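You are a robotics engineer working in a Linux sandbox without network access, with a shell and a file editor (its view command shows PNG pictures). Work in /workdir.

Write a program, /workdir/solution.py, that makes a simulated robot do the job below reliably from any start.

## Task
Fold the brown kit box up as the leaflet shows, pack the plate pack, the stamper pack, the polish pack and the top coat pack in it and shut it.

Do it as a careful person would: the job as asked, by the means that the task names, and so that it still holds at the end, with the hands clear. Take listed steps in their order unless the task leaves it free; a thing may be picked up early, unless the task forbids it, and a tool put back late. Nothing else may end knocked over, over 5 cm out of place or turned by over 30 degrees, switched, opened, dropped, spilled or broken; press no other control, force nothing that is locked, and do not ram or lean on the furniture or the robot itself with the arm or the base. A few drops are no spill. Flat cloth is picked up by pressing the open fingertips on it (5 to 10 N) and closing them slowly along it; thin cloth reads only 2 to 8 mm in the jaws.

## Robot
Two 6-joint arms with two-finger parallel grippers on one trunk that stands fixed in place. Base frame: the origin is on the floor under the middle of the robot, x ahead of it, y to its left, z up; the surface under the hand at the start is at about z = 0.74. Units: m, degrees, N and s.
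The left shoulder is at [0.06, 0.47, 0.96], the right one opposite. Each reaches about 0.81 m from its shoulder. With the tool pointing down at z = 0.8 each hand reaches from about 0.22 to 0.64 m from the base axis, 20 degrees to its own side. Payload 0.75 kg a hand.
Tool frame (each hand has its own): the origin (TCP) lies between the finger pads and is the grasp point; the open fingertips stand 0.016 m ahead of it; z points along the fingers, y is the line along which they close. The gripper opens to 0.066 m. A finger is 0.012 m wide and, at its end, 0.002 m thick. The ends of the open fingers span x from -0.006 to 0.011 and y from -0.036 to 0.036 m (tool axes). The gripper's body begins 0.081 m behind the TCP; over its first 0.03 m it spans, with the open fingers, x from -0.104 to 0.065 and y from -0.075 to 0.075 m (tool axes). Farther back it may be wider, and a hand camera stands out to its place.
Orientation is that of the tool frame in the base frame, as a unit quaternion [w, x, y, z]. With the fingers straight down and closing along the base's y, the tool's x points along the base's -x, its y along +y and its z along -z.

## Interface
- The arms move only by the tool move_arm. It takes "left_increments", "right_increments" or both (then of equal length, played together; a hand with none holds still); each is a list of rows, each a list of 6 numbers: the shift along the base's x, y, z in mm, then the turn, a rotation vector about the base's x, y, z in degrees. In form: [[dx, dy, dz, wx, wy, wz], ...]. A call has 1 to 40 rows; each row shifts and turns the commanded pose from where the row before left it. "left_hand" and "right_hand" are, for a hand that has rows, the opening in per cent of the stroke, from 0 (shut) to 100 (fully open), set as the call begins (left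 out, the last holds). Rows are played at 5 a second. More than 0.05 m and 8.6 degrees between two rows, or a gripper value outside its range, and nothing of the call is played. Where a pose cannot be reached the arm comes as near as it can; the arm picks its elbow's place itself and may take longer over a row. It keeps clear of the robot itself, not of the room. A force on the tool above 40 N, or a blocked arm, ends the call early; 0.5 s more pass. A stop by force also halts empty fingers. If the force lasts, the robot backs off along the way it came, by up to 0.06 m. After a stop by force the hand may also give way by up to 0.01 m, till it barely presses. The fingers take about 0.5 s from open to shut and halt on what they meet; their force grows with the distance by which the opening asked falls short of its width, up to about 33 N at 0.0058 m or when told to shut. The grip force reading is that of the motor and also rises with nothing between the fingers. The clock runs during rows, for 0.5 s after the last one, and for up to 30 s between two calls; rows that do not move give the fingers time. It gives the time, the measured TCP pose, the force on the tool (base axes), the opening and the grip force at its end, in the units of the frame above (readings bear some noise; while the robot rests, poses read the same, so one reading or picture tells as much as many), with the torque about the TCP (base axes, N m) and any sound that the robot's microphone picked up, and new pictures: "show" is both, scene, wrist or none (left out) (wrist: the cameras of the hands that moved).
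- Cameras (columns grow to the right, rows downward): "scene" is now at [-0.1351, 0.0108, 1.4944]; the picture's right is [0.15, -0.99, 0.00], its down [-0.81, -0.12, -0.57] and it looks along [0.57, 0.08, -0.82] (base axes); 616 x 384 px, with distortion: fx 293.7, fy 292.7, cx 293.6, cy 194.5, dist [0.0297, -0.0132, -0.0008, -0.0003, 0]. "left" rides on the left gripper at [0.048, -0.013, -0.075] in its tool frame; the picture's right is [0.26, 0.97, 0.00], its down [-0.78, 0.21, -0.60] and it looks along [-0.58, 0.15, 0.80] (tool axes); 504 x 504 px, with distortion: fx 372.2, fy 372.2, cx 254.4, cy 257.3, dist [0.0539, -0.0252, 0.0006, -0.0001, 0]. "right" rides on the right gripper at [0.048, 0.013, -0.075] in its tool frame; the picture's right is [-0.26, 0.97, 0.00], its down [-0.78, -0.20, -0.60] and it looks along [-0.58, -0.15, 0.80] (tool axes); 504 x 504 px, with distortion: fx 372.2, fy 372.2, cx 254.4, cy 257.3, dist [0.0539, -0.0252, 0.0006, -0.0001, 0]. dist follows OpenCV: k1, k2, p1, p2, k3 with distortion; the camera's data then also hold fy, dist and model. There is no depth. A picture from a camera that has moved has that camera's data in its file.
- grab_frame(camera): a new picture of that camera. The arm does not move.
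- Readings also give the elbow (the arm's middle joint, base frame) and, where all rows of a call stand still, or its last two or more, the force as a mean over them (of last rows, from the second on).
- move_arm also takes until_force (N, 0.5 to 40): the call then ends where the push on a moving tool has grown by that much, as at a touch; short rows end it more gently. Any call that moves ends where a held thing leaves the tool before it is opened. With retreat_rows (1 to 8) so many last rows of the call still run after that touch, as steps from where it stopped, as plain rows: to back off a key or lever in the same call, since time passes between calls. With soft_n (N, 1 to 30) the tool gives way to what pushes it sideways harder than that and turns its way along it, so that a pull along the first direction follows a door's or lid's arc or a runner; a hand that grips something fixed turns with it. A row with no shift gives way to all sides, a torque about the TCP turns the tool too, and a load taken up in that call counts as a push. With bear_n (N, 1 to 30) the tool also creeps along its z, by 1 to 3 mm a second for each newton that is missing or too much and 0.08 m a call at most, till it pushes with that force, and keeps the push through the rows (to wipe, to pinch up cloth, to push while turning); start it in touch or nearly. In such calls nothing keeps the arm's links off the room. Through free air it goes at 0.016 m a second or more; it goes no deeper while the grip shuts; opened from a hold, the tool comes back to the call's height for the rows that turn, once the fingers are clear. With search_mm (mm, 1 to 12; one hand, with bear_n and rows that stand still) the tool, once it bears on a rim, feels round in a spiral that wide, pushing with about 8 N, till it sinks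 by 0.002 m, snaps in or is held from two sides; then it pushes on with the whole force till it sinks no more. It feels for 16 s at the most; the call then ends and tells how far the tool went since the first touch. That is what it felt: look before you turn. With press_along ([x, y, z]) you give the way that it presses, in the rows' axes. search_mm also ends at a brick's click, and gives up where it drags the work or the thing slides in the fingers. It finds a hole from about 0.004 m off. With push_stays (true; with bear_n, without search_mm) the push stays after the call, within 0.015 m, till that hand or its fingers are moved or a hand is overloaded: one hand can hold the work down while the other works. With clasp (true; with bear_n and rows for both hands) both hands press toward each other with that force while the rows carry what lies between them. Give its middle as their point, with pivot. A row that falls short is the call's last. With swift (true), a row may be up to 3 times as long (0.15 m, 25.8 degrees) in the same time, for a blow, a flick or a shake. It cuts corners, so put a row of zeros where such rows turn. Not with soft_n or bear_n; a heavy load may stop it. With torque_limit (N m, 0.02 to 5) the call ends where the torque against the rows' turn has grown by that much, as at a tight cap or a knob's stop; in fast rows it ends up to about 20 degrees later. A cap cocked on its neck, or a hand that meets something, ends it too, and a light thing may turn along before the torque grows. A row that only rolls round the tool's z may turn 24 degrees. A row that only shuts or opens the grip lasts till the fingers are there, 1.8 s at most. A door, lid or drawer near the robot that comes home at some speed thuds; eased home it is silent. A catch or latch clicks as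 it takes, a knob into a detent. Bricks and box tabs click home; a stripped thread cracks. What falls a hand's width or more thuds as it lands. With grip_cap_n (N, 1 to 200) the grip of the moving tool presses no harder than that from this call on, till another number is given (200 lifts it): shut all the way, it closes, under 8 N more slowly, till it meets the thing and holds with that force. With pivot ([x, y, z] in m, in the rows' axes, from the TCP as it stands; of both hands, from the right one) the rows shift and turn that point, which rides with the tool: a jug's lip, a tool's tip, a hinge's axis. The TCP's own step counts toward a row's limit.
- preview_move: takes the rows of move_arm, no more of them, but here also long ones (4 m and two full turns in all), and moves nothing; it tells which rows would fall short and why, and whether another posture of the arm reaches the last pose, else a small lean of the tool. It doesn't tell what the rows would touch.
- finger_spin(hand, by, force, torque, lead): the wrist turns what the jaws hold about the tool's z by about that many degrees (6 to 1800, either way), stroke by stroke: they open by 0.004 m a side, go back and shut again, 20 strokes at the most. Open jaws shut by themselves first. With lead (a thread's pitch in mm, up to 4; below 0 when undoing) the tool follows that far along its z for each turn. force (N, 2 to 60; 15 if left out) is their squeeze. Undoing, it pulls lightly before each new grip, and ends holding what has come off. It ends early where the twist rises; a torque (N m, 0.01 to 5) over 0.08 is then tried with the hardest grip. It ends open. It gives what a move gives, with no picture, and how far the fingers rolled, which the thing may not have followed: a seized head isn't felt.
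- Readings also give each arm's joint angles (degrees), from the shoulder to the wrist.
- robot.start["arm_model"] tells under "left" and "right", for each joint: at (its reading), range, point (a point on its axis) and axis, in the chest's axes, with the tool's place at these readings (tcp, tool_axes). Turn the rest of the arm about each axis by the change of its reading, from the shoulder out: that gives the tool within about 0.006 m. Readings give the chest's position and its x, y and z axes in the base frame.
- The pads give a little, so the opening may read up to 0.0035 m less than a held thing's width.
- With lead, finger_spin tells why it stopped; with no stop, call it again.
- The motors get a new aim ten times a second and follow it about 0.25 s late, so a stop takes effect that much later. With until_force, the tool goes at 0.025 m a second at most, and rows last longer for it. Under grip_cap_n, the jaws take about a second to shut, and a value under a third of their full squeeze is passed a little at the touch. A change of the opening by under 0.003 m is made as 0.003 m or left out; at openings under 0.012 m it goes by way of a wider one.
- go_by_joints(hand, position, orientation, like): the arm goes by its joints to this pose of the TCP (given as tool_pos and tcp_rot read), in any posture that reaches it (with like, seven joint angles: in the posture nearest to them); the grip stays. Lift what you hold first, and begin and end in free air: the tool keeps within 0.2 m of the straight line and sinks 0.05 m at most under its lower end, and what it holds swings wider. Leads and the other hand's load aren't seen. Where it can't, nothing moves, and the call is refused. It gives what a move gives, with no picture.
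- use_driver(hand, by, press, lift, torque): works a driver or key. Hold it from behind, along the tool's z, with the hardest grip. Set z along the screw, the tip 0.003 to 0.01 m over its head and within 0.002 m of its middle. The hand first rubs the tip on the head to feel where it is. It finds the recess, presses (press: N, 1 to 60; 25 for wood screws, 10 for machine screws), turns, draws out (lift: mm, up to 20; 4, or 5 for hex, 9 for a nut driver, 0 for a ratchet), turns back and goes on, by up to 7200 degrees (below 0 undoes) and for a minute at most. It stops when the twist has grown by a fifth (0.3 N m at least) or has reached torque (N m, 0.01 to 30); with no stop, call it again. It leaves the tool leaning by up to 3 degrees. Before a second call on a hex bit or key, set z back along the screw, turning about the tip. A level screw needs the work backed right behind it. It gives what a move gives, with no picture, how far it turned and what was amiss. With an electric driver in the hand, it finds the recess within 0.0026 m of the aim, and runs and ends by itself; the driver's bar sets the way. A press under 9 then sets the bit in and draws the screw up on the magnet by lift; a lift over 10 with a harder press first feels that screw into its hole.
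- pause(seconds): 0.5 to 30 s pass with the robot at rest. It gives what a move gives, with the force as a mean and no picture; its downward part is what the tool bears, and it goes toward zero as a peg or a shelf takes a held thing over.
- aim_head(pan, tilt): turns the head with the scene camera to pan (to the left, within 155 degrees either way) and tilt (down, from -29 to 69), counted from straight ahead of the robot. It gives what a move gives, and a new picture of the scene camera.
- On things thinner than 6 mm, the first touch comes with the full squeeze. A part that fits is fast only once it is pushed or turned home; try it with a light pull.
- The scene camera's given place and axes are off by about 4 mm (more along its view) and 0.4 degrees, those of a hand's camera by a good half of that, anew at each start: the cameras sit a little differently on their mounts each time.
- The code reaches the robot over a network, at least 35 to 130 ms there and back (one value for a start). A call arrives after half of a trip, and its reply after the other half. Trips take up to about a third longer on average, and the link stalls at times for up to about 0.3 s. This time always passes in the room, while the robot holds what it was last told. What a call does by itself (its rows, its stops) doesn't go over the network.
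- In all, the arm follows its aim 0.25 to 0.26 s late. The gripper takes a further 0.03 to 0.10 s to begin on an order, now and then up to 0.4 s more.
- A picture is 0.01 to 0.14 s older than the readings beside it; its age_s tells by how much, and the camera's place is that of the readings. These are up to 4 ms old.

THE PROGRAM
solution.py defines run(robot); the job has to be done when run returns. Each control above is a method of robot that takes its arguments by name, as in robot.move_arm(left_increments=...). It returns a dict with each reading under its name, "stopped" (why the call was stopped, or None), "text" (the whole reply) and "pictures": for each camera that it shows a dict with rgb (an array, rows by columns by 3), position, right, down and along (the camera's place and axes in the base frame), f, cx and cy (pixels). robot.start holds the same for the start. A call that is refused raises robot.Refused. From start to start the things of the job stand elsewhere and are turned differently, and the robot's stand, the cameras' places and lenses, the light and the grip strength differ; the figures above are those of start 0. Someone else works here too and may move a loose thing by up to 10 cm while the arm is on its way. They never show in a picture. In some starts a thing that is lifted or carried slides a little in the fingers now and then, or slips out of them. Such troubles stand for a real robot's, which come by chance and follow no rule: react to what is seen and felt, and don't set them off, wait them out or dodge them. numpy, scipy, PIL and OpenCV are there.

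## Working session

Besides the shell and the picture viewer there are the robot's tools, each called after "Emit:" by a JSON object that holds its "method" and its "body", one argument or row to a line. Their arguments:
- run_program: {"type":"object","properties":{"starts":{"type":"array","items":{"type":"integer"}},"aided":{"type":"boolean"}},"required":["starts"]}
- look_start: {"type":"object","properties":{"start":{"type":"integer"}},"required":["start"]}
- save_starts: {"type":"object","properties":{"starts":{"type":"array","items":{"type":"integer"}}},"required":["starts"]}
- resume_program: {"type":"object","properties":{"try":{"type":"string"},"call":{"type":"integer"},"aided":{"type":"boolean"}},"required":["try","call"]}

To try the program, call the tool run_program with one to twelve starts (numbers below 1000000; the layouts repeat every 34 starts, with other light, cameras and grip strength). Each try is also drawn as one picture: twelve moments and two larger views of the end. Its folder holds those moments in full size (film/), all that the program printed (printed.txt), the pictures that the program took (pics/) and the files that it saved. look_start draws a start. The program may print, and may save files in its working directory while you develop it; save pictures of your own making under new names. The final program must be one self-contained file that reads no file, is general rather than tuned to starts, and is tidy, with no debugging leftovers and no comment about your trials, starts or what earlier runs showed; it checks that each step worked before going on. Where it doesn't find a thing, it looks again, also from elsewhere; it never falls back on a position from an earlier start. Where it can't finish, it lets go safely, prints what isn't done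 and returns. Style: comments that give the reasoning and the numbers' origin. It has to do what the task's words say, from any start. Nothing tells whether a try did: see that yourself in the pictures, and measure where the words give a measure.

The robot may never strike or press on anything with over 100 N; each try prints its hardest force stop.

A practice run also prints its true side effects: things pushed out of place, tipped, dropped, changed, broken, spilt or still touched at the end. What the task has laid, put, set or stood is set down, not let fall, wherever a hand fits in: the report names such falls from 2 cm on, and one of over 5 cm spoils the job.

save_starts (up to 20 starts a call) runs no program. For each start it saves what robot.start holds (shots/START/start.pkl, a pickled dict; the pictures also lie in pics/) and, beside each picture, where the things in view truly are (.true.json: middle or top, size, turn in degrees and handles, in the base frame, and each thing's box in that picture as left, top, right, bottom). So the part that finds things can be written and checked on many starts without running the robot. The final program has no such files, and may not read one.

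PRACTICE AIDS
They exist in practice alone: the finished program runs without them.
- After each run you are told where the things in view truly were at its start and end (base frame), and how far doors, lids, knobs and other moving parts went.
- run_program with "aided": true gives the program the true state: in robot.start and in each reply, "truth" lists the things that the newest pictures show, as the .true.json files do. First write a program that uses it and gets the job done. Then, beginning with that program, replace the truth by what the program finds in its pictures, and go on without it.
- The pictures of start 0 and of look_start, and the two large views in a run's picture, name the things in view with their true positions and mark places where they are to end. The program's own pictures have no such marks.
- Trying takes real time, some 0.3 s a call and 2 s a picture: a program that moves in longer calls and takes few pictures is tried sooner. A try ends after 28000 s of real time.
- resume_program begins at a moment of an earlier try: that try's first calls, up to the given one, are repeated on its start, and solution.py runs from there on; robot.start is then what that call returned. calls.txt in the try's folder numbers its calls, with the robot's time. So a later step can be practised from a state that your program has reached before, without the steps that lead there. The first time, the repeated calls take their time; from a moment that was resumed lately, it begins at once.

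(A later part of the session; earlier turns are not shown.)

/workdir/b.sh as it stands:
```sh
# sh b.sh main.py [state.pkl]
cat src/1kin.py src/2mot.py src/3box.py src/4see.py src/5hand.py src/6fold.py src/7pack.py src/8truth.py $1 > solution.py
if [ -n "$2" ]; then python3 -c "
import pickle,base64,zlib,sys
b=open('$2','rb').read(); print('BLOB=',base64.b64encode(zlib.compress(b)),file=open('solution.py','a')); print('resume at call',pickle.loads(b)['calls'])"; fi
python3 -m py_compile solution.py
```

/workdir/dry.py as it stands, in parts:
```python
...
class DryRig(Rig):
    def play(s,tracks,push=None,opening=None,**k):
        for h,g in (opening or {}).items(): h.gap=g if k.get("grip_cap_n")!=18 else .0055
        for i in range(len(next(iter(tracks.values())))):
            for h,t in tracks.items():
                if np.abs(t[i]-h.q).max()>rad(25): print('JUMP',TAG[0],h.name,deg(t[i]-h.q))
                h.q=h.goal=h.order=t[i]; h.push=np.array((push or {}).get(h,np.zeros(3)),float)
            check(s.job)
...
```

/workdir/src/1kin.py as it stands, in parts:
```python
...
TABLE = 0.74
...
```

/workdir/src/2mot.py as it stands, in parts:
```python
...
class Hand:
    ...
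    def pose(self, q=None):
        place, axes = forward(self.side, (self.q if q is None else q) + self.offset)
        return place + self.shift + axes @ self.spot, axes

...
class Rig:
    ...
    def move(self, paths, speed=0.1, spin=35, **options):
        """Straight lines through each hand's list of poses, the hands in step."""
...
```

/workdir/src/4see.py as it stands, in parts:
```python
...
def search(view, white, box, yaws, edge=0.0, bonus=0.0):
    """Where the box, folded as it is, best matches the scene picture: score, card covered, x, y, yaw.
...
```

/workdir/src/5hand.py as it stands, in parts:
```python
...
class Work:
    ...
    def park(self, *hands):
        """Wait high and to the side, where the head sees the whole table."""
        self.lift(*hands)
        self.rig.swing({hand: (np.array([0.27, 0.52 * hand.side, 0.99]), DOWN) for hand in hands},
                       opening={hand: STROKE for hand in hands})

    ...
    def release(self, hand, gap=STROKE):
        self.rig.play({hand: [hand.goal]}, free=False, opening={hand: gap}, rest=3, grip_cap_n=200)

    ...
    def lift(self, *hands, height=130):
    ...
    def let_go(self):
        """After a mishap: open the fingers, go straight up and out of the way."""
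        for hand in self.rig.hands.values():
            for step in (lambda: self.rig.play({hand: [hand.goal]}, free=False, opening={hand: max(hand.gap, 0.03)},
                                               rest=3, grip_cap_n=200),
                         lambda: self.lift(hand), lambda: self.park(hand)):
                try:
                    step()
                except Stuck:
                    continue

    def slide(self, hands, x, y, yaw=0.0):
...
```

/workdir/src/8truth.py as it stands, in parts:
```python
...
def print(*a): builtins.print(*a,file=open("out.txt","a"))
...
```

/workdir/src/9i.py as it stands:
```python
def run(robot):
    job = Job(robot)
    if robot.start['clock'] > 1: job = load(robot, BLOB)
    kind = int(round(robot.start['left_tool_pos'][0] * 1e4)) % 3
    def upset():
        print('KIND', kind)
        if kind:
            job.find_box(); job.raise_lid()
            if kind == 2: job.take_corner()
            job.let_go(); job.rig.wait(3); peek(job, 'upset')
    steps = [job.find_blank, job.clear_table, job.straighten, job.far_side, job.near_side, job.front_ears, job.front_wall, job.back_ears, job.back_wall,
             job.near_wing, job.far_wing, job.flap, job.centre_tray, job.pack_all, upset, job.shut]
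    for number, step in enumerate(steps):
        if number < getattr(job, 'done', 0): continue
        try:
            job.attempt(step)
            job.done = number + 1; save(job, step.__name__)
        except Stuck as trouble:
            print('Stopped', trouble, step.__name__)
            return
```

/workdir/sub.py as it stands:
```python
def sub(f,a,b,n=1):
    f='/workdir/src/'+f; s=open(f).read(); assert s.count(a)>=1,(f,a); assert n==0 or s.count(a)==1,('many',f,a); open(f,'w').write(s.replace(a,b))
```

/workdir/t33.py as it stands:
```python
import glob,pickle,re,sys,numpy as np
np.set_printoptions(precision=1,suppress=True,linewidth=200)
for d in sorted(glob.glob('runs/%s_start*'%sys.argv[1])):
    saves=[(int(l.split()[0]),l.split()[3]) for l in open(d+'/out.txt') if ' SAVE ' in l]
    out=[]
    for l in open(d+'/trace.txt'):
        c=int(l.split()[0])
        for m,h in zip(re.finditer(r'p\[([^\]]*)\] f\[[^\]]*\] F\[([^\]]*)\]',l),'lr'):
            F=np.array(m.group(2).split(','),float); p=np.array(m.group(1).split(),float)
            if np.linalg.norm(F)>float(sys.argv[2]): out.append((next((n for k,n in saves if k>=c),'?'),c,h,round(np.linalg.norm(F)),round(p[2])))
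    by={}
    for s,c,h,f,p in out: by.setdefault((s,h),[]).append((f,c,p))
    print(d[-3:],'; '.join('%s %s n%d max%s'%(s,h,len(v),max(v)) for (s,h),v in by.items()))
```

```bash
cd /workdir; for s in 214 217; do echo == $s; sed -n '/KIND/,$p' runs/086_start$s/out.txt | cut -c1-170 | head -34; done
```

```text
== 214
KIND 2
1451 WALL 79 dv -0.1 z 56.1 53.9 top=90/91 inner=90/89 | 364 12 1 / 358 12 2
1461 measured lid  | 365 13 2 / 358 12 2
1468 creased front=89/90 lid=0/37 | 365 13 2 / 358 14 2
1476 measured lid front=89 lid=15 | 365 14 2 / 357 14 1
1479 measured back back=67/69 lid=38/32 | 364 14 2 / 357 14 2
1482 passed [ -2.9 121.4  41.3] back=67/90 lid=38/44
1485 corner [  4.3 109.8  24.5] front=89/90 lid=38/59 flap=70/68 fbe=90/109 nbe=90/109 | 364 14 2 / 359 15 2
1495 upset front=89? back=67/70? lid=38/30 flap=70/31 fbe=90/94? nbe=90/94? | 364 14 2 / 362 25 1
1497 1968s SAVE upset 
1498 shapes [17. 16. 14. 18. 29. 27. 20.  9.  7.  3.  9.] back=36/70? lid=29/30 | 368 30 5 / 362 25 1
1523 WALL 80 dv 0.2 z 55.6 54.9 back=36/40 | 370 27 1 / 361 25 1
1527 measured lid  | 369 27 1 / 361 25 1
1530 measured back back=67/70 lid=38/36
1533 passed [ -3.6 121.3  43. ] back=67/86 lid=38/52
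1536 corner [  4.5 107.8  29.4] back=67/91 flap=70/34 fbe=90/107 nbe=90/107 | 369 27 1 / 367 30 2
1546 at -46 113 [ 1.  -0.5] lid=38/72 flap=70/42 fbe=90/94 nbe=90/94 | 369 27 1 / 365 37 3
1549 at -42 100 [7.5 1.4] lid=38/80 flap=70/44 fbe=90 nbe=90/91 | 369 27 1 / 365 27 3
1551 at -45 79 [6.6 0.2] lid=38/88 flap=70/30
1553 at -48 66 [8.5 1. ] flap=70/24
1556 at -45 53 [5.8 3.9] back=67/88 lid=38/93 flap=70/-47 | 369 27 1 / 365 56 2
1563 shapes [ 6.  5.  5.  8. 13. 17. 17. 19. 24. 30. 25.] back=86? lid=65/72? flap=70/-5 | 372 58 1 / 365 56 2
STUCK the lid sprang open again
1564 stuck  | 372 52 1 / 365 56 2
Trying again, since the lid sprang open again.
1571 shapes [ 3.  8.  8. 12. 16. 17. 17. 19. 25. 31. 25.]  | 368 58 4 / 365 56 2
1572 shapes [ 6.  5.  6.  9. 14. 17. 17. 18. 25. 30. 25.]  | 368 54 1 / 365 56 2
1577 passed [  0.7 116.8  43. ] lid=65/69 | 372 51 1 / 365 56 2
1580 corner [ 2.8 97.7 26. ] lid=65/71
1588 at -46 113 [ 2.1 -0.2] lid=65/81
1591 at -42 100 [7.3 0.5] lid=65/84
1593 at -45 79 [ 6.5 -0.5] back=86/89 lid=65/90
1595 at -48 66 [ 4.5 -1.8] 
1598 at -45 53 [3.2 3.5] lid=65/93 flap=70/-48
== 217
KIND 2
1587 WALL 79 dv 1.2 z 55.5 53.5 front=89/90 | 362 16 -0 / 344 10 0
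1594 measured lid  | 361 16 -0 / 344 10 0
1602 creased lid=0/45 | 361 16 -0 / 344 11 0
1610 measured lid lid=14/16 | 361 16 -0 / 343 10 -1
1613 measured back back=69/70 lid=38
1616 passed [ -3.7 119.   41.3] back=69/90 lid=38/47
1619 corner [  2.4 106.2  24.5] lid=38/63 fbe=90/109 nbe=90/109 | 361 16 -0 / 344 11 0
1629 upset front=89? back=69/70? lid=38/30 flap=70/28 fbe=90/94? nbe=90/94? | 361 16 -0 / 348 21 1
1631 2106s SAVE upset 
1632 shapes [17. 17. 16. 20. 27. 25. 20. 10. 14. 16. 17.] back=36/70? lid=29/30 | 360 34 6 / 348 21 1
1659 WALL 78 dv 1.5 z 56.1 55.5 back=36/42 | 367 26 0 / 348 21 1
1662 measured lid  | 366 27 1 / 348 21 1
1665 measured back back=71/72 lid=38
1668 passed [ -1.6 118.6  40. ] back=71/86 lid=38/57 | 366 27 1 / 348 22 1
1671 corner [  6.3 104.8  30.5] back=71/91 lid=38/53 flap=70/36 fbe=90/102 nbe=90/102 | 366 27 1 / 353 26 1
1679 at -46 113 [ 1.4 -0.2] lid=38/73 flap=70/32 fbe=90/94 nbe=90/94 | 366 27 1 / 353 34 2
1682 at -42 100 [5.8 0.5] lid=38/80 flap=70/37 fbe=90 nbe=90 | 366 27 1 / 352 25 3
1684 at -45 79 [5.9 0.7] lid=38/88 flap=70/34
1686 at -48 66 [5.7 0.8] flap=70/27
1689 at -45 53 [3.1 3.9] back=71/88 lid=38/93 flap=70/-41 | 366 27 1 / 353 53 1
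1696 shapes [ 7.  6.  6.  8. 13. 16. 18. 19. 24. 29. 25.] back=86? lid=65/72? flap=70/-4 | 372 58 1 / 353 53 1
STUCK the lid sprang open again
1697 stuck  | 371 53 0 / 353 53 1
Trying again, since the lid sprang open again.
1704 shapes [10.  9.  8. 12. 17. 18. 18. 19. 27. 30. 25.]  | 372 58 0 / 353 53 1
1705 shapes [ 7.  6.  6.  9. 14. 18. 17. 19. 27. 29. 25.] 
1709 passed [ -2.3 119.5  39.9] lid=65/69 | 371 53 0 / 353 53 1
1712 corner [  0.2 102.   22. ] lid=65/73
1720 at -46 113 [-1.4 -0.8] lid=65/81 flap=70/-2
1723 at -42 100 [5.8 1.1] lid=65/83
1725 at -45 79 [4.9 0.3] back=86/88 lid=65/90
1727 at -48 66 [ 2.9 -1.9] 
1730 at -45 53 [4.3 4.4] lid=65/93 flap=70/-42
```

```bash
cd /workdir; cat e.sh; sh e.sh 2>&1 | cut -c1-220 | head -50; python3 t33.py 086 36
```

```text
# sh e.sh : troubles and step times of the newest batch
for d in $(find runs -mindepth 1 -maxdepth 1 -newer solution.py | sort); do echo "== $d $(grep SAVE $d/out.txt | awk '{printf "%s:%s ",substr($4,1,1) substr($4,index($4,"_")+1,1),$2}')"; grep -E -B${1:-0} 'STUCK|Stopped|moved\?|limit' $d/out.txt | cut -c1-150; grep -v '^$' $d/printed.txt | tail -3 | cut -c1-200; done
== runs/086_start204 fb:39s ct:173s ss:244s fs:383s ns:480s fe:597s fw:718s be:893s bw:1094s nw:1163s fw:1247s ff:1289s ct:1325s pa:1520s uu:1521s ss:1663s 
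== runs/086_start210 fb:40s ct:215s ss:301s fs:381s ns:488s fe:607s fw:737s be:898s bw:1109s nw:1186s fw:1305s ff:1366s ct:1421s pa:1630s uu:1739s ss:1844s 
== runs/086_start213 fb:38s ct:203s ss:273s fs:352s ns:458s fe:579s fw:710s be:877s bw:1120s nw:1192s fw:1307s ff:1368s ct:1432s pa:1631s uu:1632s ss:1789s 
== runs/086_start214 fb:38s ct:206s ss:283s fs:358s ns:456s fe:576s fw:704s be:880s bw:1124s nw:1343s fw:1487s ff:1569s ct:1625s pa:1847s uu:1968s 
STUCK the lid sprang open again
--
STUCK the lid sprang open again
--
STUCK the lid sprang open again
--
STUCK the lid sprang open again
--
Stopped the lid sprang open again shut
== runs/086_start215 fb:39s ct:216s ss:298s fs:387s ns:573s fe:688s fw:816s be:986s bw:1197s nw:1271s fw:1363s ff:1426s ct:1487s pa:1697s uu:1804s ss:1911s 
== runs/086_start216 fb:40s ct:175s ss:237s fs:438s ns:538s fe:662s fw:800s be:968s bw:1192s nw:1268s fw:1412s ff:1478s ct:1521s pa:1738s uu:1740s ss:1890s 
== runs/086_start217 fb:39s ct:176s ss:266s fs:352s ns:519s fe:644s fw:764s be:938s bw:1542s nw:1620s fw:1706s ff:1750s ct:1800s pa:1997s uu:2106s 
STUCK the flap would not come up
--
STUCK the lid sprang open again
--
STUCK the lid sprang open again
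--
STUCK the lid sprang open again
--
STUCK the lid sprang open again
--
Stopped the lid sprang open again shut
== runs/086_start218 fb:40s ct:224s ss:301s fs:380s ns:492s fe:610s fw:739s be:907s bw:1250s nw:1324s fw:1407s ff:1454s ct:1502s pa:1703s uu:1813s ss:1920s 
== runs/086_start219 fb:38s ct:215s ss:289s fs:412s ns:521s fe:645s fw:770s be:932s bw:1121s nw:1186s fw:1316s ff:1363s ct:1406s pa:1602s uu:1705s ss:1804s 
== runs/086_start220 fb:38s ct:209s ss:257s fs:331s ns:433s fe:558s fw:680s be:841s bw:1035s nw:1110s fw:1201s ff:1246s ct:1290s pa:1491s uu:1492s ss:1642s 
== runs/086_start221 fb:38s ct:211s ss:289s fs:371s ns:463s fe:581s fw:711s be:869s bw:1068s nw:1140s fw:1236s ff:1295s ct:1343s pa:1569s uu:1570s ss:1707s 
== runs/086_start222 fb:40s ct:207s ss:300s fs:381s ns:482s fe:600s fw:722s be:872s bw:1074s nw:1137s fw:1245s ff:1316s ct:1356s pa:1545s uu:1649s ss:1754s 
204 
210 
213 
214 
215 
216 
217 front_wall l n1 max(36, 495, 0)
218 
219 back_wall l n1 max(37, 731, -35)
220 
221 
222 
```

```bash
cd /workdir; sed -n '/SAVE back_ears/,/SAVE back_wall/p' runs/086_start217/out.txt | cut -c1-150; awk '$1>680 && $1<1150' runs/086_start217/pry.txt | cut -c1-230; awk '$1>680 && $1<1150' runs/086_start217/level.txt
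```

```text
681 938s SAVE back_ears front=89? | 406 25 2 / 392 21 4
    bear 711 left 12 -6 [2.1 0.5 6.8]
787 pried  | 370 134 0 / 359 135 0
    gap 0.0
828 pried  | 370 134 0 / 358 136 1
    gap 0.0
867 pried  | 369 134 0 / 358 136 1
    gap 0.0
904 pried 
    gap 0.0
942 pried  | 369 135 0 / 358 136 1
    gap 0.0
981 pried  | 369 135 0 / 359 136 1
    gap 0.0
STUCK the flap would not come up
992 stuck 
Trying again, since the flap would not come up.
1087 pried  | 374 135 -0 / 364 135 0
    gap 0.0
1130 pried flap=0/59 | 375 135 -0 / 364 135 0
1138 pinched flap=0/54 | 375 135 -0 / 364 136 0
1166 measured back back=88/83 lid=0/13 flap=28/-40 | 376 136 -0 / 362 136 0
1169 down back=0 lid=0 flap=28/50 | 376 136 -0 / 362 137 0
1203 1542s SAVE back_wall flap=28/20 | 426 177 1 / 412 173 1
768 pry -4.9,-1.5 2.4,-0.5 2.7,-0.5 2.7,-0.4 2.6,-0.3 2.7,-0.2 2.7,-0.0 2.7,-0.0 12.9,3.4
780 pry -2.2,-1.0 -1.6,-0.9 2.7,-0.1 2.8,0.1 2.9,0.2 2.9,0.3 3.1,0.4 3.1,0.5 13.3,3.0
785 pry -3.6,-0.9 2.9,0.4
786 pry 20.5,32.4
820 pry -2.2,-0.6 2.8,0.0 2.9,0.1 3.0,0.1 3.0,0.1 2.9,0.1 2.9,0.1 2.8,0.3 2.8,0.5 2.6,1.1 2.9,1.6
826 pry 2.7,0.3 2.9,0.0
827 pry 25.7,31.6
859 pry -2.6,-0.5 -2.0,-0.4 2.7,-0.4 2.9,-0.4 2.8,-0.4 2.8,-0.3 2.9,-0.1 2.9,0.0 3.0,0.1 2.9,0.2 3.0,0.3 3.0,0.8 2.9,1.3
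865 pry -2.3,-0.2 2.9,0.7 2.7,0.9
866 pry 28.9,32.8
895 pry -4.5,-0.4 -3.3,-0.4 -3.1,-0.4 2.6,0.1 2.8,0.1 2.8,0.1 2.8,0.2 2.8,0.7 2.8,0.8 2.7,1.5
902 pry 2.3,-0.2 2.4,-0.1 2.5,-0.0 2.6,0.6
903 pry 23.2,33.4
933 pry 2.4,-0.3 2.5,-0.3 2.6,-0.2 2.8,-0.3 2.8,-0.2 2.7,-0.1 2.6,0.1 2.7,0.2 2.7,0.7 2.7,1.1 2.8,1.7
940 pry -0.4,-0.1 0.4,-0.1 2.1,0.2 2.3,0.3
941 pry 26.4,32.5
974 pry 2.7,-0.2 2.7,-0.3 2.6,-0.0 2.6,-0.0 2.6,-0.1 2.6,0.0 2.5,0.8 2.5,0.8 2.7,1.3 2.7,1.6
979 pry 2.7,1.4
980 pry 28.0,33.6
1069 pry -6.0,-0.4 1.7,1.2
1079 pry 1.9,0.3 2.1,0.2 2.0,0.3 1.9,0.8 1.9,1.0 1.9,1.2 2.2,1.8
1085 pry 1.9,0.5 1.8,0.9
1086 pry 25.5,33.4
1118 pry 2.5,0.2 2.6,0.3 2.7,0.2 2.8,0.4 2.7,0.5 2.7,0.8 2.7,0.9 2.7,1.1 2.7,2.3
1128 pry -1.0,0.2 -0.0,-0.0 0.9,0.2 1.9,0.1 2.1,0.2 2.1,0.3 2.3,0.5
1129 pry 22.9,35.3
702 left -16 14 0.33 0.25 -0.61 -0.24 0.08
711 left -6 7 -0.29 0.29 0.13
721 left -19 22 0.29 -0.73 -0.11
752 left -28 27 0.59 0.85 0.52 0.66 0.33 -0.61
756 left -28 26 -0.07
806 left -28 28 -0.46 0.03
843 left -28 29 0.11
882 left -28 28 0.2
919 left -28 29 -0.25
959 left -28 29 -0.27
1030 left -28 27 0.4 0.33 -0.98 -0.55 0.34 0.5
1054 left -24 24 0.39 0.71 0.44 0.15
1064 left -24 27 0.41 -0.48 -0.29
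1106 left -24 25 -0.4 0.31 0.28
```

```bash
cd /workdir; cat > t35.py <<'EOF'
import glob,re,sys,collections
tot=collections.defaultdict(list)
for d in sorted(sum([glob.glob('runs/%s_start*'%r) for r in sys.argv[1:]],[])):
    n=0
    for l in open(d+'/out.txt'):
        if re.search(r' (pried|measured (far|near) (side|wing)|measured flap)',l): n+=1
        m=re.search(r'SAVE (\w+)',l)
        if m:
            if n: tot[m.group(1)].append((n,d[5:8]+'_'+d[-3:]))
            n=0
for k,v in tot.items(): print(k,len(v),'mean %.2f'%(sum(a for a,_ in v)/len(v)),sorted(collections.Counter(a for a,_ in v).items()),[x for x in v if x[0]>3])
EOF
python3 t35.py 077 079 080 083 086
```

```text
far_side 57 mean 1.25 [(1, 44), (2, 12), (3, 1)] []
near_side 57 mean 1.33 [(1, 47), (2, 6), (3, 2), (4, 1), (7, 1)] [(7, '079_172'), (4, '079_177')]
front_wall 57 mean 1.02 [(1, 56), (2, 1)] []
back_wall 57 mean 2.16 [(1, 26), (2, 16), (3, 5), (4, 5), (5, 2), (6, 2), (8, 1)] [(4, '077_134'), (6, '079_176'), (4, '079_177'), (5, '079_178'), (6, '079_180'), (4, '080_171'), (4, '080_189'), (5, '083_183'), (8, '086_217'), (4, '086_218')]
near_wing 57 mean 1.32 [(1, 51), (2, 1), (3, 1), (4, 3), (7, 1)] [(4, '079_174'), (7, '079_180'), (4, '083_195'), (4, '086_214')]
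far_wing 57 mean 1.30 [(1, 43), (2, 11), (3, 3)] []
flap 57 mean 1.00 [(1, 57)] []
```

```bash
cd /workdir; cat > /tmp/ed.py <<'EOF'
import sys; sys.path.insert(0,'/workdir')
from sub import sub
sub('5hand.py','''        """After a mishap: open the fingers, go straight up and out of the way."""
        for hand in self.rig.hands.values():
            for step in (lambda: self.rig.play({hand: [hand.goal]}, free=False, opening={hand: max(hand.gap, 0.03)},
                                               rest=3, grip_cap_n=200),
                         lambda: self.lift(hand), lambda: self.park(hand)):
                try:
                    step()
                except Stuck:
                    continue
''','''        """After a mishap: open the fingers, draw them out from under any card, go up and out of the way."""
        def withdraw(hand):
            place, axes = hand.pose(hand.goal)
            if place[2] < TABLE + 0.12:
                self.rig.move({hand: [(place - 0.07 * axes[:, 2], axes)]}, speed=0.06, free=False)

        for hand in self.rig.hands.values():
            for step in (lambda hand: self.release(hand, max(hand.gap, 0.03)), withdraw, self.lift, self.park):
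                try:
                    step(hand)
                except Stuck:
                    continue
''')
sub('9i.py',"kind = int(round(robot.start['left_tool_pos'][0] * 1e4)) % 3","kind = 2 * (int(round(robot.start['left_tool_pos'][0] * 1e4)) % 3 > 0)")
EOF
python3 /tmp/ed.py; sh b.sh src/9i.py
```

```text
(no output)
```

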